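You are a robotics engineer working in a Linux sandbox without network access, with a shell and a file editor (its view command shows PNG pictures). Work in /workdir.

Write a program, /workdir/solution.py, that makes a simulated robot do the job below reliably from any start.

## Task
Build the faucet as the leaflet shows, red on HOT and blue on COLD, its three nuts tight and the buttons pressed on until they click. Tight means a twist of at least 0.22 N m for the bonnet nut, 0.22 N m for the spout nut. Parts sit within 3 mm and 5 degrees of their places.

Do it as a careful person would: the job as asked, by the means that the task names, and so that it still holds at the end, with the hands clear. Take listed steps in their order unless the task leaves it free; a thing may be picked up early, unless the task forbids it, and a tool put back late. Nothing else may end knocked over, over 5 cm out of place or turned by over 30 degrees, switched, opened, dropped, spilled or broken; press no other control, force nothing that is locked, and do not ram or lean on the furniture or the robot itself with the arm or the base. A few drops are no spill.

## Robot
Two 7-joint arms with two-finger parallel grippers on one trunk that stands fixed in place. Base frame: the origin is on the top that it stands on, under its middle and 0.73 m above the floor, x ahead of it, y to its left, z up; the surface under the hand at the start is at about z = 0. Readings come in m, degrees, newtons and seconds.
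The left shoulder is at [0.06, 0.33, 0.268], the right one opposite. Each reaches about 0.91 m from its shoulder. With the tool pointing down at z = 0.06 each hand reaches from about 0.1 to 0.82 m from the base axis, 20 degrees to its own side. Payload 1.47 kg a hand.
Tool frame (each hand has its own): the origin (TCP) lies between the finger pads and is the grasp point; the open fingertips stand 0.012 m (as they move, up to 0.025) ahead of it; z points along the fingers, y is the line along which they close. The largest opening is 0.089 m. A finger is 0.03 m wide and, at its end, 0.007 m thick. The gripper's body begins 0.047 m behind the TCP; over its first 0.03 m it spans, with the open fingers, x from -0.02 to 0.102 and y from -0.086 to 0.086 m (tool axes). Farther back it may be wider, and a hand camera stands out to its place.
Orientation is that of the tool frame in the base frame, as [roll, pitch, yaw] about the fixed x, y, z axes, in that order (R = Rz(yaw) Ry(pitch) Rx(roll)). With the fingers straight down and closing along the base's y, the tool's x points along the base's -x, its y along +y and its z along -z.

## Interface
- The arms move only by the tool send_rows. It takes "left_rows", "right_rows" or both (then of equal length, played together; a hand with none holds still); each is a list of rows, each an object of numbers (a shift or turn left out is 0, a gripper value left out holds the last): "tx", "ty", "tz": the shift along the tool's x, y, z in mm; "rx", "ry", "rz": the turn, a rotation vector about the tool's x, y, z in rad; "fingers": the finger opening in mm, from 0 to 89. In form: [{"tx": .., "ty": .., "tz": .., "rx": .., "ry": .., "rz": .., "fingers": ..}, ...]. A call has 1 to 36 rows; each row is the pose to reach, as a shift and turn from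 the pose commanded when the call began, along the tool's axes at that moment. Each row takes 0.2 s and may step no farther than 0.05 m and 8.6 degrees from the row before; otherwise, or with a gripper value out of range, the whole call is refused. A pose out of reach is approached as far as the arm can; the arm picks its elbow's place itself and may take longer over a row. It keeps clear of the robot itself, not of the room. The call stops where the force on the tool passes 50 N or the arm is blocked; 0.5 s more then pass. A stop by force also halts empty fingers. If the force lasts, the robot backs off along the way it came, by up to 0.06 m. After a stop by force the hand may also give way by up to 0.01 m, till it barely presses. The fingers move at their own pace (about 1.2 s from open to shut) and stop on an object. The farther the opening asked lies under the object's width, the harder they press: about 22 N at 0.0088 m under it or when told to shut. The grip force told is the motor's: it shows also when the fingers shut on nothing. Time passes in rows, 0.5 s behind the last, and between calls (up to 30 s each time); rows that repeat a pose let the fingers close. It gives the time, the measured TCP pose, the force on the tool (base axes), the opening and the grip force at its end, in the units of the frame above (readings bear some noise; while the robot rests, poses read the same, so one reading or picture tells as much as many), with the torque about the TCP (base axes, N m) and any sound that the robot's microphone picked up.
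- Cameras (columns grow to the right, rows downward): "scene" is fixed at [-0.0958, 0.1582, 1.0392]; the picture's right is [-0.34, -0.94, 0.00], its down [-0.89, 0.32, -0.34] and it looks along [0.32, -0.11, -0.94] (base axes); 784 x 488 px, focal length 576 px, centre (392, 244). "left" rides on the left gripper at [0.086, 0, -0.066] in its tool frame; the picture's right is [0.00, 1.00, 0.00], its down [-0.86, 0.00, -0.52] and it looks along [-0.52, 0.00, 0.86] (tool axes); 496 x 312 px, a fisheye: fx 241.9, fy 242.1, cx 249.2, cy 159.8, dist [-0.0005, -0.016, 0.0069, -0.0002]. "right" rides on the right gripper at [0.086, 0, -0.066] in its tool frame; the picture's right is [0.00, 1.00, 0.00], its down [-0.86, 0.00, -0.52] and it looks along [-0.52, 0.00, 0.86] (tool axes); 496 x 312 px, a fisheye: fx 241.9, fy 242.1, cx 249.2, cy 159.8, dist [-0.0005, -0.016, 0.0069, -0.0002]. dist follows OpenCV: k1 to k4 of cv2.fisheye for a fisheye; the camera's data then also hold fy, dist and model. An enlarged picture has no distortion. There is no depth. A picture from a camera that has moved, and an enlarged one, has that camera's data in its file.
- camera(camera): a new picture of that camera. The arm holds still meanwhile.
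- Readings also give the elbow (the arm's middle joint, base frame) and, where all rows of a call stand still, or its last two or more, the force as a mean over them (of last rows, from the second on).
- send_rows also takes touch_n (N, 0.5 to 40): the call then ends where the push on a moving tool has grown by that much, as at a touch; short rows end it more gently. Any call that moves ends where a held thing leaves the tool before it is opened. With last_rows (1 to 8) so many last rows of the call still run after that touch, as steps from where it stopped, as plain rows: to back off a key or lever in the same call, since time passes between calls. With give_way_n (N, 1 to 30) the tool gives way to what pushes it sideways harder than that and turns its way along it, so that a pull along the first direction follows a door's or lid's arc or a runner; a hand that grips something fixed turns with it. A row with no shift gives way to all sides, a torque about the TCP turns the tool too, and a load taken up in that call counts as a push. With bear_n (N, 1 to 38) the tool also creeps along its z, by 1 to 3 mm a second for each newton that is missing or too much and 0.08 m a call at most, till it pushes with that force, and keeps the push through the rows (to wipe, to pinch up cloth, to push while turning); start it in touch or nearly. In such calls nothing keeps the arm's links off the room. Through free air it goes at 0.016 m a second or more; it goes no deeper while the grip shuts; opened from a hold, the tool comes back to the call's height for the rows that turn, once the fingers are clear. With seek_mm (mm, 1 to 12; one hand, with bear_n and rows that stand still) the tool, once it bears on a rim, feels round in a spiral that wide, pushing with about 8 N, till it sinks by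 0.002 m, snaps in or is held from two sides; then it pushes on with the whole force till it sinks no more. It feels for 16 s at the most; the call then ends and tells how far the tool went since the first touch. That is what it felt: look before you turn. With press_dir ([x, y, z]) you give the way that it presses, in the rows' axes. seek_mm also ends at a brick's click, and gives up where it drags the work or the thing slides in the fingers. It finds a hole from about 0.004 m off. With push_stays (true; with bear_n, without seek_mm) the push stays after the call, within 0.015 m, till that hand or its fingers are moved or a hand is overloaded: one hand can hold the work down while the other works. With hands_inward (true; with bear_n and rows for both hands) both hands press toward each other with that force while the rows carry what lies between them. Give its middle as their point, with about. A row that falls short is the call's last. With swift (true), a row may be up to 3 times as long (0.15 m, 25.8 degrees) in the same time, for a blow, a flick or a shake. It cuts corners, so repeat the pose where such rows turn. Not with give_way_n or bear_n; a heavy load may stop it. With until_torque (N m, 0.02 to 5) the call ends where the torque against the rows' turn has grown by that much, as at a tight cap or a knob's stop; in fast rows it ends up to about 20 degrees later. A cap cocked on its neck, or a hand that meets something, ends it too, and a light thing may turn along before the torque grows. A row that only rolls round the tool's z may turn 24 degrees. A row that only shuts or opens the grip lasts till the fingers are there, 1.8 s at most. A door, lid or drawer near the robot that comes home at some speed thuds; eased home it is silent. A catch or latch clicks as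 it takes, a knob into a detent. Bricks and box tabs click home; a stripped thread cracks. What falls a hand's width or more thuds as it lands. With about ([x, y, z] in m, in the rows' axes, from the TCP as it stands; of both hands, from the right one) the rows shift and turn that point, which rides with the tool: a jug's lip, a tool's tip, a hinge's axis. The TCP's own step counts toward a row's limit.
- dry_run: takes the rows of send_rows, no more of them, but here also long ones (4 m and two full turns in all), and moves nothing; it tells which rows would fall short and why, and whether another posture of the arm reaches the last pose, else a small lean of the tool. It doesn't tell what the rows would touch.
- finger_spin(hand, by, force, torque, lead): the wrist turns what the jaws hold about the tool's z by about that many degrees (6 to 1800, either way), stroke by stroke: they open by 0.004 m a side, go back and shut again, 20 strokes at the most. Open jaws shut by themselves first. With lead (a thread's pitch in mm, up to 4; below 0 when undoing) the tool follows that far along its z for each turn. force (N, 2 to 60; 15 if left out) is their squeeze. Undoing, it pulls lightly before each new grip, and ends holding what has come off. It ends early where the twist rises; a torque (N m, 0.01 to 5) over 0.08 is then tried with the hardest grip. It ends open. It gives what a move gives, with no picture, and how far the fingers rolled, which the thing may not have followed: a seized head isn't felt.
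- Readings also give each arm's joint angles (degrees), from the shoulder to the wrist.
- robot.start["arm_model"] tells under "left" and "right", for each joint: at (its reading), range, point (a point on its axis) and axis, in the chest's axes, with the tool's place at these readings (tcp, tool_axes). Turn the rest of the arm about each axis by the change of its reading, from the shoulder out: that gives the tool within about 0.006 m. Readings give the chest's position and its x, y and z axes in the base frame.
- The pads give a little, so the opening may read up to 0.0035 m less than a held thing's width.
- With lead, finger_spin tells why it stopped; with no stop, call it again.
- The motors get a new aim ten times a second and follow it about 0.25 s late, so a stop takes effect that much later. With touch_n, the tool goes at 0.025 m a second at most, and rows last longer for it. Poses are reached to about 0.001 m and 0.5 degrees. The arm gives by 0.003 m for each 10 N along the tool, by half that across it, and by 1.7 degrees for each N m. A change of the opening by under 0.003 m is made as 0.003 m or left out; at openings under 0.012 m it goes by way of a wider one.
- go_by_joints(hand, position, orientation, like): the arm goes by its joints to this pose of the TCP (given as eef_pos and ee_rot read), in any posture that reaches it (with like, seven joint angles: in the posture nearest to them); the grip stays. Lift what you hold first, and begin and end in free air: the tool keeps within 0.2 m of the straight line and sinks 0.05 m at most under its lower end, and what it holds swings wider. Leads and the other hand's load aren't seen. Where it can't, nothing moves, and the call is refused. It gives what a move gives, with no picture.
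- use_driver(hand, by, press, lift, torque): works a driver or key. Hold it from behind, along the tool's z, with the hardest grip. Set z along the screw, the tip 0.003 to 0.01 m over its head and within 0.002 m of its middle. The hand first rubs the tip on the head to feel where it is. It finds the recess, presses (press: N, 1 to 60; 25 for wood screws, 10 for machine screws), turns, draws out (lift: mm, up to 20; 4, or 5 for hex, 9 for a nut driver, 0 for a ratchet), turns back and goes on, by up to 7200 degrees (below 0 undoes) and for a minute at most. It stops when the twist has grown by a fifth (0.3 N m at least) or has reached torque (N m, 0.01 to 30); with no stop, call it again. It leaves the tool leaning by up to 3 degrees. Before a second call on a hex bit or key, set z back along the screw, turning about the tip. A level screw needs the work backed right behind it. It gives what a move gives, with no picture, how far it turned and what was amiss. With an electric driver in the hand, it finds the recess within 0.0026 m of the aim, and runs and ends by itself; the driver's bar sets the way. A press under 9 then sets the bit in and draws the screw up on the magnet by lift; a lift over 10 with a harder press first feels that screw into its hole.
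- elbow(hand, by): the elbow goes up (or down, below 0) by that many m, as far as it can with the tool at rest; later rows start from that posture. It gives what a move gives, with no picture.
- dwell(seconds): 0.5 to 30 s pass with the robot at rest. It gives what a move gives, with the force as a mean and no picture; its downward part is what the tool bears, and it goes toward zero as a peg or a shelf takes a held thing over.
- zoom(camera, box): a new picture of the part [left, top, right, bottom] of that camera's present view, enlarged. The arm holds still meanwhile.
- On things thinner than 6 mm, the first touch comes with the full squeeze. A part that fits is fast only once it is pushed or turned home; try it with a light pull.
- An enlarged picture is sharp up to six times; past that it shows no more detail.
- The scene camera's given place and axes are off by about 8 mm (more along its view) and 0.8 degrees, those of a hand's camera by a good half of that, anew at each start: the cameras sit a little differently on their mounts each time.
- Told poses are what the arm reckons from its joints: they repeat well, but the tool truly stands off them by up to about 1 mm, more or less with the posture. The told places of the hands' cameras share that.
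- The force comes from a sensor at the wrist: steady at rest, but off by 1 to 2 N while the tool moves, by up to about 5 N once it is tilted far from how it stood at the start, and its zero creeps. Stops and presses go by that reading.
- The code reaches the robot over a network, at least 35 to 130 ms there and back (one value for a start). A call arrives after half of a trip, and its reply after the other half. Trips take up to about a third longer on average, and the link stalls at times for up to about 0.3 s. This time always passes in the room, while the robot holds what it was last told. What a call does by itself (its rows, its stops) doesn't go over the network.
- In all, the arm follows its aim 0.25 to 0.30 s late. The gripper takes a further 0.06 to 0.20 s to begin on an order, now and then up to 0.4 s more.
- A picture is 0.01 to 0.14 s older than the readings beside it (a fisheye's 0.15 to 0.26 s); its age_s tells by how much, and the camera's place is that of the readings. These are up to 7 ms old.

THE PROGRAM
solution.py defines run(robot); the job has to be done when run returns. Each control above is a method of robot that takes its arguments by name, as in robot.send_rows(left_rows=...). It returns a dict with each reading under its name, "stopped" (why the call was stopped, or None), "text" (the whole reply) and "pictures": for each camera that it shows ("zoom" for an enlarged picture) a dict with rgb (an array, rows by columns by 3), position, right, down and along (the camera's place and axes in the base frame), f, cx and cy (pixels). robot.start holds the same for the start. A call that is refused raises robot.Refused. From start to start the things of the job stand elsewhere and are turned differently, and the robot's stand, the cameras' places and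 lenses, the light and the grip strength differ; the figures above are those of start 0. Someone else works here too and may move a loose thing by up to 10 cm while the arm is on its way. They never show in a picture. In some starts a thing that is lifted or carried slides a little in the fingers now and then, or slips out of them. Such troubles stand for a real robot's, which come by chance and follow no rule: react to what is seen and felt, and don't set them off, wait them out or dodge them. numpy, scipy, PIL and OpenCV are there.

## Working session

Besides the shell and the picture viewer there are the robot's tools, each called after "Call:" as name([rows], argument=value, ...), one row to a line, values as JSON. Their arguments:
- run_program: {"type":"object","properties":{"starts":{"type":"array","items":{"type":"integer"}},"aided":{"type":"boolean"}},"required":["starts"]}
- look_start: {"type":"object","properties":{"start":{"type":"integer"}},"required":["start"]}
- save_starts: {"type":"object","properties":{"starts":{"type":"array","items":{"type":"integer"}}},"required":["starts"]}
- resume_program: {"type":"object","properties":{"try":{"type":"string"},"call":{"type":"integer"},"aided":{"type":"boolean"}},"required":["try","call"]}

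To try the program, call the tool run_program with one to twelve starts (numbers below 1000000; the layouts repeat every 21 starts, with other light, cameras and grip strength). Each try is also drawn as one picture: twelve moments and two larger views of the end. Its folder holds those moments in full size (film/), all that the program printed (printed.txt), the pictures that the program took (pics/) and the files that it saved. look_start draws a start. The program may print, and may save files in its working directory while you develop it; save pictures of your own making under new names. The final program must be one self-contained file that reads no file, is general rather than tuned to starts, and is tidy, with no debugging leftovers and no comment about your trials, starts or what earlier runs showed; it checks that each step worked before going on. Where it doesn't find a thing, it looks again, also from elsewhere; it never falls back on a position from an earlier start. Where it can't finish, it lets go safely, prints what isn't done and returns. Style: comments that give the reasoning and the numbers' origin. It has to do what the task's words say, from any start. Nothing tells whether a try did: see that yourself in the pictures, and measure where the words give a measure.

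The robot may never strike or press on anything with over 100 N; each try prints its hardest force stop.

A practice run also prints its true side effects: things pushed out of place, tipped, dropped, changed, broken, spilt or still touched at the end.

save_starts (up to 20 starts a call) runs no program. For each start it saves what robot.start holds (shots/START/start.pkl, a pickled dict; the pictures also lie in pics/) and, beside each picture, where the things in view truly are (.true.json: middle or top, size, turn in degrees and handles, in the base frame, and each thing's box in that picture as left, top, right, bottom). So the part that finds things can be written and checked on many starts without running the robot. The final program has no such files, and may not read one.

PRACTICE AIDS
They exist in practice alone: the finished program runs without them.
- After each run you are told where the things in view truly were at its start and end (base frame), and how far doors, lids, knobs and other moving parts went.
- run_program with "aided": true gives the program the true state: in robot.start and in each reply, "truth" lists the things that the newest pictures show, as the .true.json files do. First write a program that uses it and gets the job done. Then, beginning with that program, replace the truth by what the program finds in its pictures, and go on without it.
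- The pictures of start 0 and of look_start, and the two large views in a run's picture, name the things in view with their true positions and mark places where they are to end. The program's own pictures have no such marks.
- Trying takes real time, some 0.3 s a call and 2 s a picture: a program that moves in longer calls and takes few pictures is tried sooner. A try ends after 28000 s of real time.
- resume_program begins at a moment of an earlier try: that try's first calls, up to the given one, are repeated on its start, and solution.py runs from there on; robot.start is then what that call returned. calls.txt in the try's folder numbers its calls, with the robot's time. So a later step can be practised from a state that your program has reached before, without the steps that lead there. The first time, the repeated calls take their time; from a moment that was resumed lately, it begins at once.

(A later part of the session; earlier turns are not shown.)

```bash
cd /workdir && cat src/40_arm.py src/50_move.py
```

```text
# ---------------------------------------------------------------- one arm

# The trunk between the arms: a foot with a bracket at 120 mm, and a mast that leans back from it.
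TRUNK = [prism((0, 0), 60, 50), prism((0, 0), 130, 8, 0, 110, 50), prism((-10, 0), 900, 28)]
SHOULDERS = {"left": np.array([60.0, 330.0, 268.0]), "right": np.array([60.0, -330.0, 268.0])}
# Each arm stands on a flange and a column that is as thick as the narrow side of its shoulder.
COLUMNS = TRUNK + [prism(shoulder, top, radius) for shoulder in SHOULDERS.values()
                   for top, radius in ((12, 64), (900, 54))]


class Arm:
    def __init__(self, robot, name):
        self.robot, self.name = robot, name
        self.side = 1 if name == "left" else -1
        self.shoulder = SHOULDERS[name]
        self.other_shoulder = self.shoulder * [1, -1, 1]
        lens = robot.start["pictures"][name]
        self.lens = lens["f"], np.array([lens["cx"], lens["cy"]]), np.array(lens["rgb"].shape[1::-1])
        self.mount, self.gains = np.zeros(6), np.ones(3)
        self.bias = np.zeros(3)
        self.posts = {}  # the tops of the posts as this arm reckons them, by their side of the stand
        self.hold = None
        self.parked = False
        self.elbow_aside = 0.0  # where it stayed when it was last raised
        self.heard = ""
        self.read(robot.start)
        self.aim = self.tcp, self.axes
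        self.pose = Pose.of(self.tcp, self.axes)

    def read(self, reply):
        self.reply = reply
        self.heard += reply["text"].partition("heard:")[2].partition("\n")[0]
        self.tcp = 1000 * np.array(reply[self.name + "_eef_pos"]) + self.bias
        self.axes = Rotation.from_euler("xyz", reply[self.name + "_ee_rot"], degrees=True).as_matrix()
        self.gap = 1000 * reply[self.name + "_finger_gap"]
        self.force = np.array(reply[self.name + "_contact_force"])
        self.joints = np.array(reply[self.name + "_joint angles"])

    def wrist_turn(self, pose):
        """About the last joint's angle: zero with the camera facing away from the shoulder."""
        return wrap(pose.yaw - bearing(pose.tcp - 247 * pose.axes[:, 2] - self.shoulder))

    def strain(self, pose):
        """Below zero where the arm is at ease in the pose, and above zero out of its reach.

        From the arm's model: the wrist joint lies 247 mm behind the TCP and 76 mm aside, and the
        elbow folds it to between 170 and 648 mm from the shoulder."""
        along = pose.axes[:, 2]
        flange = pose.tcp - 247 * along - self.shoulder
        out = heading(bearing(flange))
        span = np.linalg.norm(flange - 76 * unit(out - along * (out @ along)))
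        return max(172 - span, span - 635, 190 - flat(flange), abs(self.wrist_turn(pose)) - 162,
                   245 - flat(flange + self.shoulder - self.other_shoulder))

    # ---- moves

    def rows(self, poses):
        tcp, axes = self.aim
        rows = []
        for pose in poses:
            step = np.r_[(pose.tcp - tcp) @ axes, Rotation.from_matrix(axes.T @ pose.axes).as_rotvec()]
            rows.append(dict(zip(("tx", "ty", "tz", "rx", "ry", "rz"), map(float, step))))
        return rows

    def call(self, control, **arguments):
        try:
            self.read(getattr(self.robot, control)(**arguments))
        except self.robot.Refused as refusal:
            raise Trouble(str(refusal)) from refusal
        self.parked = False

    def send(self, poses, fingers=None, **options):
        """Plays poses as rows; gives the reason if the robot stopped short."""
        for first in range(0, len(poses), 36):
            chunk = poses[first:first + 36]
            rows = self.rows(chunk)
            if fingers is not None:
                rows = [dict(row, fingers=float(np.clip(fingers, 0, 89))) for row in rows]
            self.call("send_rows", **{self.name + "_rows": rows}, **options)
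            goal, stopped = chunk[-1], self.reply["stopped"]
            if stopped or options.keys() - {"touch_n"} or np.linalg.norm(goal.tcp - self.tcp) > 4:
                self.resume()
            else:
                # Rows count from the commanded pose, which the readings scatter around by 0.3 mm; a
                # quarter of each difference keeps the record of it from drifting.
                error = Rotation.from_matrix(goal.axes.T @ self.axes).as_rotvec()
                self.aim, self.pose = (goal.tcp + (self.tcp - goal.tcp) / 4, goal.axes @ turn(error / 4)), goal
            log_reply(self)
            if self.hold and (self.gap < self.hold.width / 3 or "left the tool" in (stopped or "")):
                self.hold.part.lose(self.held_pose()[0])
                log("DROPPED", self.hold.part.name, self.hold.part.last_place, self.pose)
                self.hold = None
                self.robot.dwell(seconds=2)  # for it to come to rest
                raise Trouble("it slipped out of the fingers")
            if stopped:
                return stopped
        return None

    def move(self, poses, **options):
        """As send, for moves that nothing should stop."""
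        stopped = self.send(poses, **options)
        if not stopped and 4 < np.linalg.norm(poses[-1].tcp - self.tcp) < 40:  # the elbow may still be on its way
            log("short", poses[-1].tcp - self.tcp, self.joints)
            stopped = self.send(self.between(self.pose, poses[-1]) + poses[-1:], **options)
        if stopped or np.linalg.norm(poses[-1].tcp - self.tcp) > 4:
            log("short", poses[-1].tcp - self.tcp, self.joints)
            raise Trouble(stopped or "the arm fell short of its goal")

    def resume(self):
        """After a move whose end the robot chose, goes on from where the tool is."""
        self.aim = self.tcp, self.axes
        self.pose = Pose.of(self.tcp, self.axes)

    def command(self, control, **arguments):
        """One of the robot's own manoeuvres."""
        self.call(control, hand=self.name, **arguments)
        self.resume()
        log_reply(self)
        return self.reply["stopped"]

    def raise_elbow(self):
        """The arm turns the tool with all its joints. So its elbow strays sideways from move to move,
        and in the end meets the other arm or drives a joint to its stop."""
        out = heading(bearing(self.tcp - 247 * self.axes[:, 2] - self.shoulder))
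        aside = np.cross(out, 1000 * np.array(self.reply[self.name + "_elbow"]) - self.shoulder)[2]
        if abs(aside) > 40 and abs(aside - self.elbow_aside) > 15:
            self.command("elbow", by=0.3)
            log("elbow", self.name, aside, self.joints)
            self.elbow_aside = np.cross(out, 1000 * np.array(self.reply[self.name + "_elbow"]) - self.shoulder)[2]

    def between(self, start, end, step=40.0, around=False):
        """Poses from start to end; around swings about the shoulder instead of going straight."""
        a, b = start.tcp - self.shoulder, end.tcp - self.shoulder
        swing = wrap(bearing(b) - bearing(a))
        spin = wrap(end.yaw - start.yaw)
        if around:  # turn the way that keeps the last joint inside its range
            spin += 360 * round((swing + self.wrist_turn(end) - self.wrist_turn(start) - spin) / 360)
        length = np.linalg.norm(b - a)
        if around:
            length = np.hypot(length, np.radians(swing) * max(flat(a), flat(b)) / 2)
        angles = np.array([spin, end.lean - start.lean, end.roll - start.roll])
        count = int(np.ceil(max(length / step, (abs(spin) + np.hypot(*angles[1:])) / 8 - 0.01, 1)))
        poses = []
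        for t in np.arange(1, count + 1) / count:
            tcp = a + t * (b - a)
            if around:
                radius = flat(a) + t * (flat(b) - flat(a))
                tcp = radius * heading(bearing(a) + t * swing) + tcp[2] * UP
            poses.append(Pose(self.shoulder + tcp, *(start[1:] + t * angles)))
        return poses

    def line(self, end, step=25.0, **options):
        """Goes straight to a pose, and comes to rest there."""
        self.move(self.between(self.pose, end, step) + [end], **options)

    def feel(self, end, force, step=4.0, **options):
        """Goes straight towards a pose; tells whether something pushed back with that force first."""
        return bool(self.send(self.between(self.pose, end, step), touch_n=force, **options))

    def fingers(self, opening):
        self.send([self.pose] * 2, fingers=opening)

    def held_pose(self):
        return self.tcp + self.axes @ self.hold.foot, self.axes @ self.hold.frame

    def body(self, pose):
        """Points of the hand, and of what it holds."""
        points = pose.hand(self.gap)
        return np.vstack([points, pose.tcp + self.hold.hull() @ pose.axes.T]) if self.hold else points

    def hides(self, points, eye):
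        """Which points the hand covers from an eye; its pads give by 3 mm."""
        sight = points[:, None] + np.arange(2, 50, 2.5)[:, None] * unit(eye - points)[:, None]
        return (hand_distances((sight - self.tcp) @ self.axes, self.gap + 3) < 0).any(1)

    def gate(self, pose):
        """The nearest pose from which the hand may turn freely, with a clear way to it. A hand that
        is nearly level rights itself on the spot: turning it while it travels may flip the wrist."""
        if np.hypot(pose.lean, pose.roll) > 45:
            pose = Pose(pose.tcp, pose.yaw)
        for distance in range(0, 241, 30):
            options = []
            for angle in range(-120, 121, 20):
                gate = pose.moved(distance * heading(angle))
                room = plan_distances(gate.tcp, COLUMNS).min()
                if room > 135 and self.strain(Pose(gate.tcp, bearing(gate.tcp - self.shoulder), 0)) < 0:
                    leg = self.between(pose, gate, 20)
                    if max(map(self.strain, leg)) <= max(self.strain(pose), 0):
                        options.append((min(clearance(self.body(p), COLUMNS) for p in leg), angle))
            if options and max(options)[0] >= min(clearance(self.body(pose), COLUMNS), 12) - 1:
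                return pose.moved(distance * heading(max(options)[1])) if distance else pose
        return pose

    def route(self, goal, obstacles, margin=20.0, floor=0.0):
        """Across to the goal over everything by the margin, and never under the floor. The way
        rises late and sinks early, so that a part that slips has but a short way to fall."""
        start = self.pose
        low = max(min(start.tcp[2], goal.tcp[2]), floor)
        first, last = start.at_height(max(low, start.tcp[2])), goal.at_height(max(low, goal.tcp[2]))
        step = 30 if self.hold else 40
        if flat(last.tcp - first.tcp) < 30 and abs(wrap(last.yaw - first.yaw)) < 10:
            plan = [first] + self.between(first, last, step)
        else:
            stops = [first, self.gate(first), self.gate(last), last]
            plan = [first] + [p for a, b, around in zip(stops, stops[1:], (False, True, False)) if a is not b
                              for p in self.between(a.at_height(0), b.at_height(0), step, around)]
        needed = [max(rise_needed(self.body(p.at_height(0)), obstacles, margin), low) for p in plan]
        needed = ndimage.maximum_filter1d(needed, 3, mode="nearest")  # so that the steps between are clear too
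        needed[0], needed[-1] = max(needed[0], start.tcp[2]), max(needed[-1], goal.tcp[2])
        heights = np.minimum(np.maximum.accumulate(needed), np.maximum.accumulate(needed[::-1])[::-1])
        if not self.hold:
            heights = np.maximum(heights, np.linspace(heights[0], heights[-1], len(plan)))
        stops = [start] + [p.at_height(z) for p, z in zip(plan, heights)] + [goal]
        return [p for a, b in zip(stops, stops[1:]) if a[1:] != b[1:] or np.linalg.norm(a.tcp - b.tcp) > 0.5
                for p in self.between(a, b, step + 8)] + [goal]

    def can_follow(self, poses):
        keep = np.unique(np.linspace(0, len(poses) - 1, min(len(poses), 36)).round().astype(int))
        reply = self.robot.dry_run(**{self.name + "_rows": self.rows([poses[k] for k in keep])})
        log(*(["dry ok"] if "every row is in reach" in reply["text"] else ["dry", reply["text"][:400], self.joints, [poses[k] for k in keep[::4]], poses[-1]]))
        return "every row is in reach" in reply["text"]

    # ---- pictures

    def camera(self):
        return mounted((CAMERA_AXES @ self.axes.T, self.tcp + self.axes @ CAMERA_PLACE), self.mount)

    def zoom(self, point, radius):
        """An enlarged picture of the ball of that radius around a point."""
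        focal, centre, size = self.lens
        axes, eye = self.camera()
        q = axes @ (point - eye)
        # The fisheye is equidistant to within a pixel or two.
        middle = centre + focal * np.arctan2(flat(q), q[2]) * q[:2] / max(flat(q), 1e-6)
        half = max(focal * np.arctan(radius / np.linalg.norm(q)), 36)  # smaller boxes gain nothing
        middle = np.clip(middle, 20, size - 20)
        return self.picture(np.r_[np.maximum(middle - half, 0), np.minimum(middle + half, size)])

    def picture(self, box):
        reply = self.robot.zoom(camera=self.name, box=[int(v) for v in box])
        view = View(reply["pictures"]["zoom"], self.mount, self.gains)
        # The told TCP and the told camera differ by a millimetre or so that changes with the
        # posture. The jaws keep their place in the picture, so the camera is the reference.
        change = view.told[1] - self.axes @ CAMERA_PLACE - self.tcp
        self.bias, self.tcp = self.bias + change, self.tcp + change
        self.aim, self.pose = (self.aim[0] + change, self.aim[1]), self.pose.moved(change)
        return view


# ---------------------------------------------------------------- getting about

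class Mover:
    """Moves one arm at a time over the bench, with the other one out of its way."""

    def __init__(self, robot):
        self.robot = robot
        self.arms = Arm(robot, "left"), Arm(robot, "right")
        self.bench = Bench()

    def travel(self, arm, goal, margin=20.0, floor=0.0, **options):
        arm.raise_elbow()
        for attempt in range(3):
            if attempt == 2:
                self.unwind(arm, goal)
            route = arm.route(goal, self.bench.obstacles(), margin, max(floor, 180 * (attempt == 1)))
            if arm.can_follow(route):
                return arm.move(route, **options)
        raise Trouble("the arm finds no way there")

    def unwind(self, arm, goal):
        """The elbow's place depends on the way the arm came, and may drive a joint to its end. High
        over everything, this gives the arm its plainest posture for the goal."""
        def perch(pose):
            out = pose.tcp - arm.shoulder
            reach = np.clip(flat(out), 280, 450) * heading(bearing(out))
            return Pose(at_height(arm.shoulder + reach, 380), pose.yaw)

        log("unwind", arm.name, arm.joints)
        arm.send(arm.route(perch(arm.pose), self.bench.obstacles()))
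        if arm.tcp[2] < 250:  # the tool may sink by 50 mm on the way
            raise Trouble("the arm cannot rise")
        pose = perch(goal)
        like = np.array([bearing(pose.tcp - arm.shoulder), 0, 0, 0, 0, 0, -arm.wrist_turn(pose)]) * -arm.side
        arm.command("go_by_joints", position=(pose.tcp / 1000).tolist(), like=(like + [0, -25, 0, 100, 0, 95, 0]).tolist(),
                    orientation=Rotation.from_matrix(pose.axes).as_euler("xyz", degrees=True).tolist())
        log("unwound", arm.joints)

    def park(self, arm):
        """Swings an arm outward, which turns the narrow side of its shoulder to the work."""
        if not arm.parked:
            out = 60.0 * arm.side
            self.travel(arm, Pose(at_height(arm.shoulder + 410 * heading(out), 380), out - 90 * arm.side), 40, 380)
            arm.raise_elbow()
            arm.parked = True

    def make_room(self, arm):
        for other in self.arms:
            if other is not arm:
                self.park(other)

    def go(self, arm, goal, **options):
        self.make_room(arm)
        self.travel(arm, goal, **options)

    def reachable(self, ways):
        """The first of several ways, each (arm, poses, anything), that its arm can follow."""
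        for attempt in range(2):
            for arm, poses, way in ways[:10]:
                self.make_room(arm)
                arm.raise_elbow()
                if arm.can_follow(arm.route(poses[0], self.bench.obstacles()) + poses[1:]):
                    return arm, poses, way
            if ways and not attempt:
                self.make_room(ways[0][0])
                self.unwind(ways[0][0], ways[0][1][0])
        raise Trouble("no hand can get there")
```

```bash
cd /workdir && cat src/45_bench.py
```

```text
# ---------------------------------------------------------------- what stands where

TABLE = prism((0, 0), 0, 2000)
KIT_AREA = (30, 650), (-560, 560)  # where the kit may be laid out, in x and y
WORK_AREA = (-150, 650), (-590, 590)  # the table within reach
DECK_TOP, DECK_BOTTOM = 63.0, 45.0


def first_floor(kind_name):
    """The height of a part's foot as the kit is laid out: three in a holder, the spout on a rest."""
    return {"cartridge": 5.0, "diverter": 5.0, "spout": 14.5}.get(kind_name, 0.0)


class Bench:
    """The stand, the leaflet and the parts, as last seen."""

    def __init__(self):
        self.parts = parts_in_order()
        self.middle = None  # under the centre post
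        self.frame = LEVEL  # of the stand: x to its back, y to its left
        self.hot_side = 1
        self.leaflet, self.holders = [], []
        self.strays = []  # places where something lies that is not known yet

    def named(self, kind_name):
        return [part for part in self.parts if part.kind_name == kind_name]

    def on_stand(self, x, y, z=0.0):
        return self.middle + self.frame @ [x, y, z]

    def side(self, post):
        """1 for the left post, 0 for the centre one and -1 for the right one."""
        return {"hot": self.hot_side, "centre": 0, "cold": -self.hot_side}[post]

    def post(self, side):
        return self.on_stand(0, side * POST_SPACING, POST_TOP[side])

    def stand(self):
        """Its deck, the body's bar and posts, its legs and the brackets that screw them down."""
        yaw = bearing(self.frame[:, 0])
        return [prism(self.middle, DECK_TOP, 0, yaw, 88, 288, DECK_BOTTOM), prism(self.middle, 69, 0, yaw, 30, 236, DECK_TOP),
                *[prism(self.post(side), top, 15) for side, top in POST_TOP.items()],
                *[prism(self.on_stand(0, y), top, 0, yaw, length, 18) for y in (-135, 135)
                  for top, length in ((DECK_TOP, 88), (22, 126))]]

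    def things(self, without=None):
        """Everything on the table."""
        if self.middle is None:  # not seen yet: nothing in the work area is taller than the built faucet
            return [prism((0, 0), 170, 2000), prism((760, 0), LEAFLET_TOP, 0, 0, 400, 2000)]
        prisms = self.stand() + self.leaflet + self.holders
        for part in self.parts:
            if part.foot is not None and part is not without:
                prisms += part.prisms()
        return prisms

    def obstacles(self):
        """What a way across the table passes over; a stray may be as large as a shroud."""
        return [TABLE] + self.things() + [prism(place, place[2] + 50, 30) for place in self.strays]

    def around(self, part):
        """What a loose part rests on, and everything else."""
        things = self.things(without=part)
        under = (plan_distances(part.middle, things) < 0) & (tops(things) < part.top)
        return [TABLE] + list(compress(things, under)), list(compress(things, ~under))

    def buried(self, part, spot):
        """A test for the points of a part near that spot that lie within something else."""
        things = nearby(spot, self.stand() + self.holders, part.extent + 30)
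        return lambda points, eye: distances(points, things) < -2

    def find_body(self, views):
        """Each post that seems to show suggests a place for all three; the views then vote."""
        spots, guesses = grid((180, 500), (-320, 320), 36), []
        for side, offsets in ((0, [0]), (1, [-POST_SPACING, POST_SPACING])):
            for fit, _ in distinct(scan(views, POST[side], [(LEVEL, POST_TOP[side] * UP)], spots, 19), 8, 6):
                guesses += [Fit(0, at_height(fit.foot + offset * frame[:, 1], POST_TOP[0]), frame)
                            for offset in offsets for frame in map(yawed, range(-18, 19, 6))]
        # The cameras are not calibrated yet and disagree by up to 12 mm.
        best = max(guesses, key=lambda fit: support(views, BODY, fit, 12), default=None)
        if best is None or support(views, BODY, best, 12) < 0.5:
            return False
        self.middle, self.frame = at_height(best.foot, 0), best.frame
        self.place_leaflet(self.on_stand(100, 0), self.frame)  # until it is seen, it may stand that close
        return True

    def place_leaflet(self, foot, frame):
        """As a flight of steps, finest where the fingers get near."""
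        heights = np.r_[0, 5, 10, 16, 24, 34, 46, np.arange(60, LEAFLET_TOP + 1, 30)]
        self.leaflet = [prism(foot + frame @ (low * LEAFLET_RISE + [110, 0, 0]), high, 1, bearing(frame[:, 0]), 220, LEAFLET_WIDTH)
                        for low, high in zip(heights, heights[1:])]

    def find_leaflet(self, views):
        half, guesses = LEAFLET_WIDTH / 2, []
        stances = [(yawed(yaw), 0 * UP) for yaw in range(-14, 15, 2)]
        for y in (-half, half):
            spots = grid((self.middle[0] + 90, 660), (y - 200, y + 200), 80)
            corner = leaflet_model((0, -0.6 * y), [0], 70)
            for rough, view in distinct(scan(views, corner, stances, spots, 42, 1.5), 10, 5):
                guesses += [fit._replace(foot=fit.foot - y * fit.frame[:, 1])
                            for fit, _ in scan([view], corner, stances, np.array([rough.foot]), 25, 1.5)]
        whole = leaflet_model((-half, half), (-half, half), 170)
        best = max(guesses, key=lambda fit: support(views, whole, fit, 5), default=None)
        log("found", "leaflet", best.foot, bearing(best.frame[:, 0]), [support(views, whole, best, 5)])
        if best and support(views, whole, best, 5) > 0.55:
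            showing = [view for view in views if view.inside(view.project(whole.outline(*best[1:], view.eye)[0])).mean() > 0.2]
            best = fit_outline(showing, whole, best.foot, best.frame, 1, turns=[UP]) if showing else best
            log("refit", best.score, best.foot, bearing(best.frame[:, 0]), len(showing))
            self.place_leaflet(at_height(best.foot, 0), best.frame)

    def read_labels(self, views):
        """The stand's front carries a coloured square 11 mm wide before each of its two words."""
        def share(colour, y):
            patch = self.on_stand(-35.5, y, DECK_TOP) + grid((-4, 4), (-4, 4), 2)
            return max(view.share(colour, patch) for view in views)

        self.hot_side = 1 if share("red", 120.5) + share("blue", -82) >= share("blue", 120.5) + share("red", -82) else -1

    def sightings(self, part, views, spots, stances):
        """Where the views may show the part, the likeliest place first."""
        model, period = part.kind.model, part.kind.period
        if period:  # look for its round middle first, and only there for its turn
            matches = []
            for frame, offset in stances:
                turned = [(yawed(yaw) @ frame, offset) for yaw in np.arange(0, period, 3 if period > 90 else 6)]
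                for fit, view in distinct(scan(views, model.hub(), [(frame, offset)], spots, 19), 8, 16):
                    matches += scan([view], model, turned, np.array([fit.foot - offset]), 3)
        else:
            matches = scan(views, model, stances, spots, 19)
        others = self.leaflet + COLUMNS + [p for other in self.parts if other is not part and other.foot is not None
                                           for p in other.prisms() if not other.done]
        found = []
        for fit, view in matches:
            # A match on, in or behind a known thing is a trick of that thing's edges.
            middle = fit.foot + part.height / 2 * fit.frame[:, 2]
            sight = middle + np.linspace(0.02, 0.5, 40)[:, None] * (view.eye - middle)
            if (fit.score > 0.35 and plan_distances(middle, others).min() > 0
                    and clearance(sight, others + self.stand()) > -2):
                paint = view.share(part.colour, model.surface(fit.foot, fit.frame, view.eye))
                found.append((fit._replace(score=fit.score * min(1.0, paint / 0.3)), view))
        sightings = []
        for fit, view in distinct(found, max(14, 1.6 * part.radius), 6):
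            exact = fit_outline([view], model, fit.foot, fit.frame, 1.5, turns=[UP] * bool(period))
            # What matches in one view only is mostly something else, at another height.
            agreed = support(views, model, exact, 12)
            sightings.append(Fit((fit.score + min(agreed, fit.score)) / 2, at_height(exact.foot, fit.foot[2]), exact.frame))
        return sorted(sightings, key=lambda fit: -fit.score)

    def likely_spots(self, kind_name):
        """The diverter is too plain to be told from glints at a distance, but it stands midway
        between the cartridges in their holder."""
        hot, cold = (part.foot for part in self.named("cartridge"))
        if kind_name == "diverter" and hot is not None and cold is not None and abs(flat(hot - cold) - 100) < 12:
            self.holders = [prism((hot + cold) / 2, 22, 0, bearing(hot - cold), 152, 52)]
            return np.array([at_height((hot + cold) / 2, 0)])
        return grid(*KIT_AREA, 36)

    def find_parts(self, views):
        """The most distinctive parts come first, so that the plain ones are not mistaken for them."""
        for kind_name in ("ring", "bonnet nut", "button", "seal", "cartridge", "diverter", "spout", "plate",
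                          "shroud", "handle", "spout nut"):
            parts, floor = self.named(kind_name), first_floor(kind_name)
            for colour in {part.colour for part in parts}:
                alike = [part for part in parts if part.colour == colour]
                found = self.sightings(alike[0], views, self.likely_spots(kind_name), [(LEVEL, floor * UP)])
                log("found", kind_name, colour, [round(fit.score, 2) for fit in found])
                for part, fit in zip(alike, found):
                    if fit.score > 0.4:
                        part.foot, part.frame = fit.foot, fit.frame
        (spout,) = self.named("spout")
        if spout.foot is not None:  # its rest: a board, a peg in the hub and a block under the nozzle
            self.holders += [prism(spout.foot + spout.frame @ [x, 0, 0], top, 0, spout.yaw, length, width)
                             for x, top, length, width in ((85, 15, 226, 56), (0, 30, 28, 28), (175, 60, 30, 30))]

    # ---- parts that have fallen or been moved

    def leads(self, part, view, before):
        """Spots on the table or the deck where a view shows something new that no known part
        accounts for, each with a score for how much that looks like the part."""
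        news = view.news(before)
        for other in self.parts:
            if other.foot is not None:
                outline = cv2.convexHull(np.int32(view.project(other.outline())))
                cv2.drawContours(news, [outline], 0, 0, cv2.FILLED)
                cv2.drawContours(news, [outline], 0, 0, 9)
        table = grid(*WORK_AREA, 6)
        spots = np.vstack([table[plan_distances(table, self.leaflet + COLUMNS).min(1) > -5],
                           self.on_stand(0, 0, DECK_TOP + 7) + grid((-42, 42), (-144, 144), 6) @ self.frame.T])
        pixels = view.project(spots + 10 * UP)  # a part's middle is about that far over what it lies on
        window = int(2 * min(part.extent, 30) * view.f / view.eye[2])
        cover = sample(cv2.blur(np.float32(news), (window, window)), pixels) * view.inside(pixels)
        leads = []
        while cover.max() > 0.1:
            spot = spots[cover.argmax()]
            if cover.max() > 0.25:
                self.strays.append(spot)
            for fit in self.matches(part, view, [spot], max(15, 0.8 * part.extent))[:1]:
                share = sample(news, view.project(part.kind.model.surface(fit.foot, fit.frame, view.eye))).mean()
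                leads.append((fit.score * min(1.0, share / 0.4), at_height(fit.foot + fit.frame @ part.centre, spot[2])))
            cover[np.linalg.norm(spots - spot, axis=1) < max(30, part.extent)] = 0
        return leads

    def rival(self, part, fit):
        """The known part of the same colour that stands where this one seems to, if any."""
        middle = fit.foot + part.height / 2 * fit.frame[:, 2]
        return next((other for other in self.parts if other is not part and other.foot is not None
                     and other.colour == part.colour and clearance(middle[None], other.prisms()) < -2), None)

    def rate(self, part, views, fit):
        """Discounts a fit that lacks the part's colour. Chrome mostly mirrors what is around it."""
        paint = np.mean([view.share(part.colour, part.kind.model.surface(fit.foot, fit.frame, view.eye)) for view in views])
        return fit._replace(score=fit.score * min(1.0, paint / (0.12 if part.colour == "chrome" else 0.3)))

    def levels(self, part, spot):
        """The spot at all heights at which a part may rest there: on the table, or caught on something."""
        things = [thing for thing in self.things(without=part) if thing not in self.leaflet]
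        highest = tops(nearby(spot, things, min(part.extent, 30))).max(initial=0)
        return [at_height(spot, z) for z in np.linspace(0, highest, int(np.ceil(highest / 15)) + 1)]

    def possible(self, part, fit, slack):
        """Whether the part would rest on something in that pose, and not be in a known part's place."""
        outline = fit.foot + part.hull @ fit.frame.T
        return (outline[:, 2].min() > -slack and clearance(outline, [TABLE] + self.things(without=part)) < slack
                and not self.rival(part, fit))

    def matches(self, part, view, spots, reach):
        """The part's best matches around some spots, whichever way it lies; the best first."""
        stances = part.stances()
        fits = [fit for spot in spots
                for fit in try_stances(view, part.kind.model, stances, spot, reach, part.cell, self.buried(part, spot))]
        fits = islice((fit for fit in sorted(fits, key=by_score)[::-1] if self.possible(part, fit, 9)), 40)
        return sorted((self.rate(part, [view], fit) for fit in fits), key=by_score)[::-1]

    def identify(self, part, views, spot):
        """The part's pose from two close views. Some parts look nearly the same upside down, so
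        both ways up are fitted; the usual one wins a tie."""
        def refine(fit, reach):
            turns = LEVEL if part.kind.period else frame_around(fit.frame[:, 2]).T[:2]
            fit = fit_outline(views, part.kind.model, fit.foot, fit.frame, reach, ANYWHERE, turns, self.buried(part, spot))
            return fit._replace(score=(self.rate(part, views, fit).score + 0.01 * fit.frame[2, 2]) * self.possible(part, fit, 6))

        def flipped(fit):
            return Fit(0, fit.foot + part.height * fit.frame[:, 2], fit.frame @ DOWNWARD)

        def alike(a, b):
            axes = [0, 2] if part.kind_name == "spout" else [2]
            return abs(a.foot[2] - b.foot[2]) < 20 and all(angle_between(a.frame[:, k], b.frame[:, k]) < 25 for k in axes)

        starts = []
        spots = [level for level in self.levels(part, spot) if abs(level[2] - spot[2]) < 25] or [spot]
        for fit in self.matches(part, views[0], spots, 12 + part.extent / 5):
            if len(starts) < 6 and not any(alike(fit, other) for other in starts):
                starts.append(fit)
        axes = frame_around(unit(np.array([1.0, 0.0, SPOUT_RISE]))).T if part.kind.period else LEVEL[:2]
        starts = [climb(lambda fit: support(views, part.kind.model, fit, 14, part.cell), fit, part.centre, axes, 16) for fit in starts]
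        best = max((refine(fit, 14) for fit in starts), key=by_score, default=Fit(0.0, spot, LEVEL))
        best = max(best, refine(best, 1), refine(flipped(best), 1), key=by_score)
        return flipped(best)._replace(score=best.score) if part.reversible and best.frame[2, 2] < 0 else best

    def record(self, part, fit):
        """Takes a fit for the part's pose. Near flat on the table, it lies quite flat."""
        part.foot, part.frame = fit.foot, fit.frame
        if flat(part.axis) < 0.1 and part.outline()[:, 2].min() < 3:
            middle, upright = part.middle, part.axis[2] > 0
            part.frame, offset = part.stance(yawed(part.yaw) @ (LEVEL if upright else DOWNWARD))
            part.foot = at_height(middle, 0) + offset
        self.strays = [place for place in self.strays if plan_distances(place, part.prisms()).min() > 25]
        for other in self.parts:
            if other is not part and other.foot is not None and not other.done \
                    and clearance(other.middle[None], part.prisms()) < -6 and other.foot[2] >= part.foot[2] - 20:
                other.lose(other.middle)  # two things cannot stand in one place
```

```bash
cd /workdir && cat src/55_look.py
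```

```text
# ---------------------------------------------------------------- looking

# Where a hand's camera takes overviews from (y on its own side), 390 mm up: each covers about
# 330 x 660 mm of the table, in two enlarged halves.
STATIONS = [(40, 130), (200, 105), (335, 230), (470, 330), (470, 110)]
HALVES = [(75, 0, 265, 190), (233, 0, 423, 190)]
SURE = 0.55  # in two close views a part scores 0.6 or more unless it is partly hidden, and clutter under 0.5


class Lookout(Mover):
    """Finds things with the hands' cameras."""

    def __init__(self, robot):
        super().__init__(robot)
        self.first_views = {}  # by arm and station

    def overview(self, arm, station):
        pose = Pose(np.zeros(3), 0, 17)  # the lean brings the camera's view down past the fingers
        self.go(arm, pose.moved([station[0], station[1] * arm.side, 390] - pose.axes @ CAMERA_PLACE), fingers=89)
        views = [arm.picture(box) for box in HALVES]
        keep_all("survey", arm.name, views)
        return views

    def survey(self):
        self.first_views = {(arm, station): self.overview(arm, station) for arm in self.arms for station in STATIONS}
        sights = [(arm, view) for (arm, _), views in self.first_views.items() for view in views]
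        if not self.bench.find_body([view for _, view in sights]):
            sights += [(arm, view) for arm in self.arms[::-1] for x in (270, 400) for view in self.overview(arm, (x, 30))]
        views = [view for _, view in sights]
        if self.bench.middle is None and not self.bench.find_body(views):
            raise Trouble("the faucet's body is not to be seen")
        for arm in self.arms[::-1]:
            self.calibrate(arm)
            table = grid((120, 450), (-430, 430), 12)
            arm.gains = WOOD / np.median(np.vstack([view.colours(table) for owner, view in sights if owner is arm]), 0)
        for arm, view in sights:
            view.correct(arm.mount, arm.gains)
        self.bench.find_leaflet(views)
        self.bench.read_labels(views)
        self.bench.find_parts(views)

    def working_yaw(self, arm):
        """At the stand the camera faces along it, away from the arm: clear of spout and leaflet."""
        return bearing(self.bench.frame[:, 0]) - 90 * arm.side

    def calibrate(self, arm):
        """Finds the camera's mounting error and the posts, from views of the posts all round."""
        sides, sights = list(POST_TOP), []
        arm.posts = {side: self.bench.post(side) for side in sides}
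        first = np.concatenate([arm.mount] + [arm.posts[side][:2] for side in sides])

        def errors(x):
            # Each in units of a sight's error, 0.2 mm: the mount is told to 5 mm and 0.008 rad.
            out = [x[:3] / 25, x[3:6] / 0.04, (x[6:] - first[6:]) / 200]
            for side, told, seen in sights:
                axes, eye = mounted(told, x[:6])
                miss = axes @ (at_height(x[6 + 2 * sides.index(side):], POST_TOP[side]) - eye) - seen
                out.append(miss - 0.6 * unit(seen) * (miss @ unit(seen)))  # depth is the weaker measure
            return np.concatenate(out)

        for over, swing, z, targets in ((0, 80, 275, sides), (0, 0, 225, [0]), (0, -70, 175, [0]), (0, 80, 175, [0]),
                                        (0, 0, 175, [0]), (arm.side, 0, 175, [arm.side]), (-arm.side, 0, 175, [-arm.side])):
            self.go(arm, Pose(at_height(arm.posts[over], z), self.working_yaw(arm) + swing * arm.side))
            doubt = 22 if len(sights) < 5 else 12
            for side in targets:
                view = arm.zoom(arm.posts[side], 15 + doubt)
                # The post's size in the picture is open too, so the fit starts at several distances.
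                fit = max((fit_outline([view], POST[side], arm.posts[side] + far * unit(arm.posts[side] - view.eye),
                                       reach=doubt, slack=ANYWHERE) for far in (0, -8, 8)), key=by_score)
                keep("post", side, view, arm.posts[side])
                log("post", side, fit.score, fit.foot - arm.posts[side])
                if fit.score > 0.55:
                    sights.append((side, view.told, view.axes @ (fit.foot - view.eye)))
            result = least_squares(errors, first, x_scale=[1, 1, 1, 0.005, 0.005, 0.005] + [1] * 6, loss="soft_l1", f_scale=0.4)
            arm.mount = result.x[:6]
            arm.posts = {side: at_height(result.x[6 + 2 * k:], POST_TOP[side]) for k, side in enumerate(sides)}
        across = arm.posts[1] - arm.posts[-1]
        log("mount", arm.name, arm.mount * [1, 1, 1, 1000, 1000, 1000], arm.posts, len(sights), np.std(result.fun[12:]))
        if len(sights) < 6 or abs(flat(across) - 2 * POST_SPACING) > 3:
            raise Trouble("the pictures of the posts do not agree")
        self.bench.middle, self.bench.frame = at_height(arm.posts[0], 0), yawed(bearing(across) - 90)

    def viewpoints(self, target, distance):
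        """An arm, and two poses side by side from which it sees the target: from above if it can."""
        things, options = self.bench.things() + COLUMNS, []
        for yaw, slant, far in product(range(0, 360, 30), (0, 25, 45, 58), (distance, distance + 70)):
            pose = Pose(target, yaw, 20 - slant)
            toward = turn(np.radians(slant) * heading(yaw + 90)) @ UP
            eyes = [target + far * unit(toward + side * heading(yaw + 90)) for side in (-0.25, 0.25)]  # 28 degrees apart
            poses = [pose._replace(tcp=eye - pose.axes @ CAMERA_PLACE) for eye in eyes]
            if min(clearance(p.hand(89), things + [TABLE]) for p in poses) > 12:
                lines = np.vstack([np.linspace(target, eye, 30)[2:] for eye in eyes])
                hidden = sum(clearance(point[None], things) < 6 for point in lines[::2])
                options += [(0.3 * slant + 0.1 * far + 10 * hidden + 0.2 * max(0, strain + 40) + 5 * arm.parked
                             + 0.03 * abs(arm.wrist_turn(poses[0])), arm, poses)
                            for arm in self.arms for strain in [max(map(arm.strain, poses))] if strain < -10]
        return [(arm, poses, None) for _, arm, poses in sorted(options, key=lambda option: option[0])]

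    def inspect(self, part, spot):
        """The part's best fit near a spot, whichever way up, from close views."""
        best, reach = Fit(0.0, spot, LEVEL), max(35, part.extent)
        ways = self.viewpoints(spot + 10 * UP, 150 + 1.3 * part.extent)
        if not ways:
            return best
        arm, poses, _ = self.reachable(ways)
        self.go(arm, poses[0], fingers=89)
        levels = self.bench.levels(part, spot)
        wide = arm.zoom(spot + 10 * UP, 0.6 * part.extent + reach + 3 * len(levels))
        keep("wide", part.name, wide, spot, truth_of(part))
        matches = [(fit, None) for fit in self.bench.matches(part, wide, levels, reach) if fit.score > 0.25]
        for rough, _ in distinct(matches, 1.5 * part.extent, 2):
            middle, views = rough.foot + rough.frame @ part.centre, []
            for pose in poses:
                arm.line(pose, 40)
                views.append(arm.zoom(middle, part.extent + 16))
            poses.reverse()
            fit = self.bench.identify(part, views, rough.foot - part.stance(rough.frame)[1])
            keep_all("pair", part.name, views, rough.foot - part.stance(rough.frame)[1], truth_of(part))
            log("inspect", part.name, spot, rough.score, "->", fit.score, fit.foot + fit.frame @ part.centre, "tilt", angle_between(fit.frame[:, 2], UP), truth_of(part))
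            # Where it was found before and could not be had, it may have been something else.
            doubt = 0.8 ** sum(np.linalg.norm(fit.foot - foot) < 6 for foot in part.found_at)
            best = max(best, fit._replace(score=fit.score * doubt), key=by_score)
            if best.score > SURE:
                break
        log(*(["not at", spot] if not matches else ["dry ok"]))
        return best

    def spots_to_inspect(self, part):
        """Where a missing part may be, the likeliest first; takes overviews as it goes."""
        near = self.bench.middle if part.last_place is None else part.last_place
        if plan_distances(near, self.bench.stand()).min() < 0 and near[2] > 50:
            yield at_height(near, DECK_TOP + 14)
        elif near[2] < 70:
            yield at_height(near, 0)
        doubtful, views = [], []
        for arm, station in sorted(self.first_views, key=lambda s: flat(near - [s[1][0], s[1][1] * s[0].side, 0])):
            views += self.overview(arm, station)
            leads = [lead for view, before in zip(views[-2:], self.first_views[arm, station])
                     for lead in self.bench.leads(part, view, before)]
            log("leads", part.name, arm.name, station, leads)
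            doubtful += leads
            yield from (spot for score, spot in sorted(leads, key=lambda lead: -lead[0]) if score > 0.3)
        # It may have stood there all along, lie on the fitted parts, which the leads leave out, or under the deck.
        floor = first_floor(part.kind_name)
        doubtful += [(fit.score - 0.2, at_height(fit.foot + fit.frame @ part.centre, floor))
                     for fit in self.bench.sightings(part, views, grid(*KIT_AREA, 36), [(LEVEL, floor * UP)])]
        places = [self.bench.on_stand(0, y, DECK_TOP + 14) for y in (-116, -58, 0, 58, 116)] \
            + [self.bench.on_stand(-25, y) for y in (-90, -30, 30, 90)]
        doubtful += [(0.4 - flat(place - near) / 1500 - 0.1 * (place[2] == 0), place) for place in places]
        yield from (spot for _, spot in sorted(doubtful, key=lambda lead: -lead[0])[:24])

    def find(self, part):
        self.bench.strays, tried, best = [], [], Fit(0.0, None, None)
        for spot in self.spots_to_inspect(part):
            if all(np.linalg.norm(spot - other) > 15 for other in tried):
                tried.append(spot)
                best = max(best, self.inspect(part, spot), key=by_score)
                if best.score > SURE:
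                    break
        if best.score < 0.33:
            raise Trouble("it is nowhere to be seen")
        part.found_at.append(best.foot)
        self.bench.record(part, best)

    def look_closely(self, arm, part):
        """Measures a loose part afresh; tells how far it stands from where it was thought to."""
        model, period = part.kind.model, part.kind.period
        turns = [UP] * bool(period or flat(part.axis) > 0.1)
        view = arm.zoom(part.foot + part.height / 2 * part.axis, min(part.extent, 30) + 12 + period / 12)
        stances = [(yawed(angle) @ part.frame, 0 * UP) for angle in (np.arange(-12, 13, 3) if turns else [0])]
        hidden = self.bench.buried(part, part.foot)
        rough = max(try_stances(view, model, stances, part.foot, 12, 0.5, hidden), key=by_score, default=Fit(0, part.foot, part.frame))
        fit = self.bench.rate(part, [view], fit_outline([view], model, rough.foot, rough.frame, 2, turns=turns, hidden=hidden))
        keep("look", part.kind_name, view, part.foot, part.frame)
        log("look", part.name, fit.score, fit.foot, "off", fit.foot - part.foot, "yaw", bearing(fit.frame[:, 0]), part.yaw)
        if fit.score < 0.36:
            part.lose(part.middle)
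            raise Trouble("it is not where it was seen")
        shift, part.foot, part.frame = flat(fit.foot - part.foot), at_height(fit.foot, part.foot[2]), fit.frame
        return shift

    def look_in_hand(self, arm):
        """Measures whether the held part has slid down in the fingers. The camera looks straight
        down the spout's hub, which hangs far out: there it measures where that is sideways."""
        hold, (foot, frame) = arm.hold, arm.held_pose()
        part, spout = hold.part, hold.part.kind_name == "spout"
        view = arm.zoom(foot + (part.height / 2 - 4) * frame[:, 2], max(part.radius, part.height / 2) + 14)
        fit = fit_outline([view], part.kind.model.hub() if spout else part.kind.model, foot, frame, 4 if spout else 9,
                          np.diag([2, 2, 1] if spout else [0.4, 0.4, 6]), hidden=arm.hides)
        shift = (fit.foot - foot) * ([1, 1, 0] if spout else UP)
        keep("hand", part.kind_name, view, arm.tcp, arm.axes, arm.gap, arm.hold[1:], truth_of(part))
        log("in hand", part.name, fit.score, "shift", (fit.foot - foot) @ arm.axes, "gap", arm.gap, true_hold(arm))
        if fit.score > 0.45 and (spout or shift[2] < -2):
            arm.hold = hold._replace(foot=hold.foot + shift @ arm.axes)
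```

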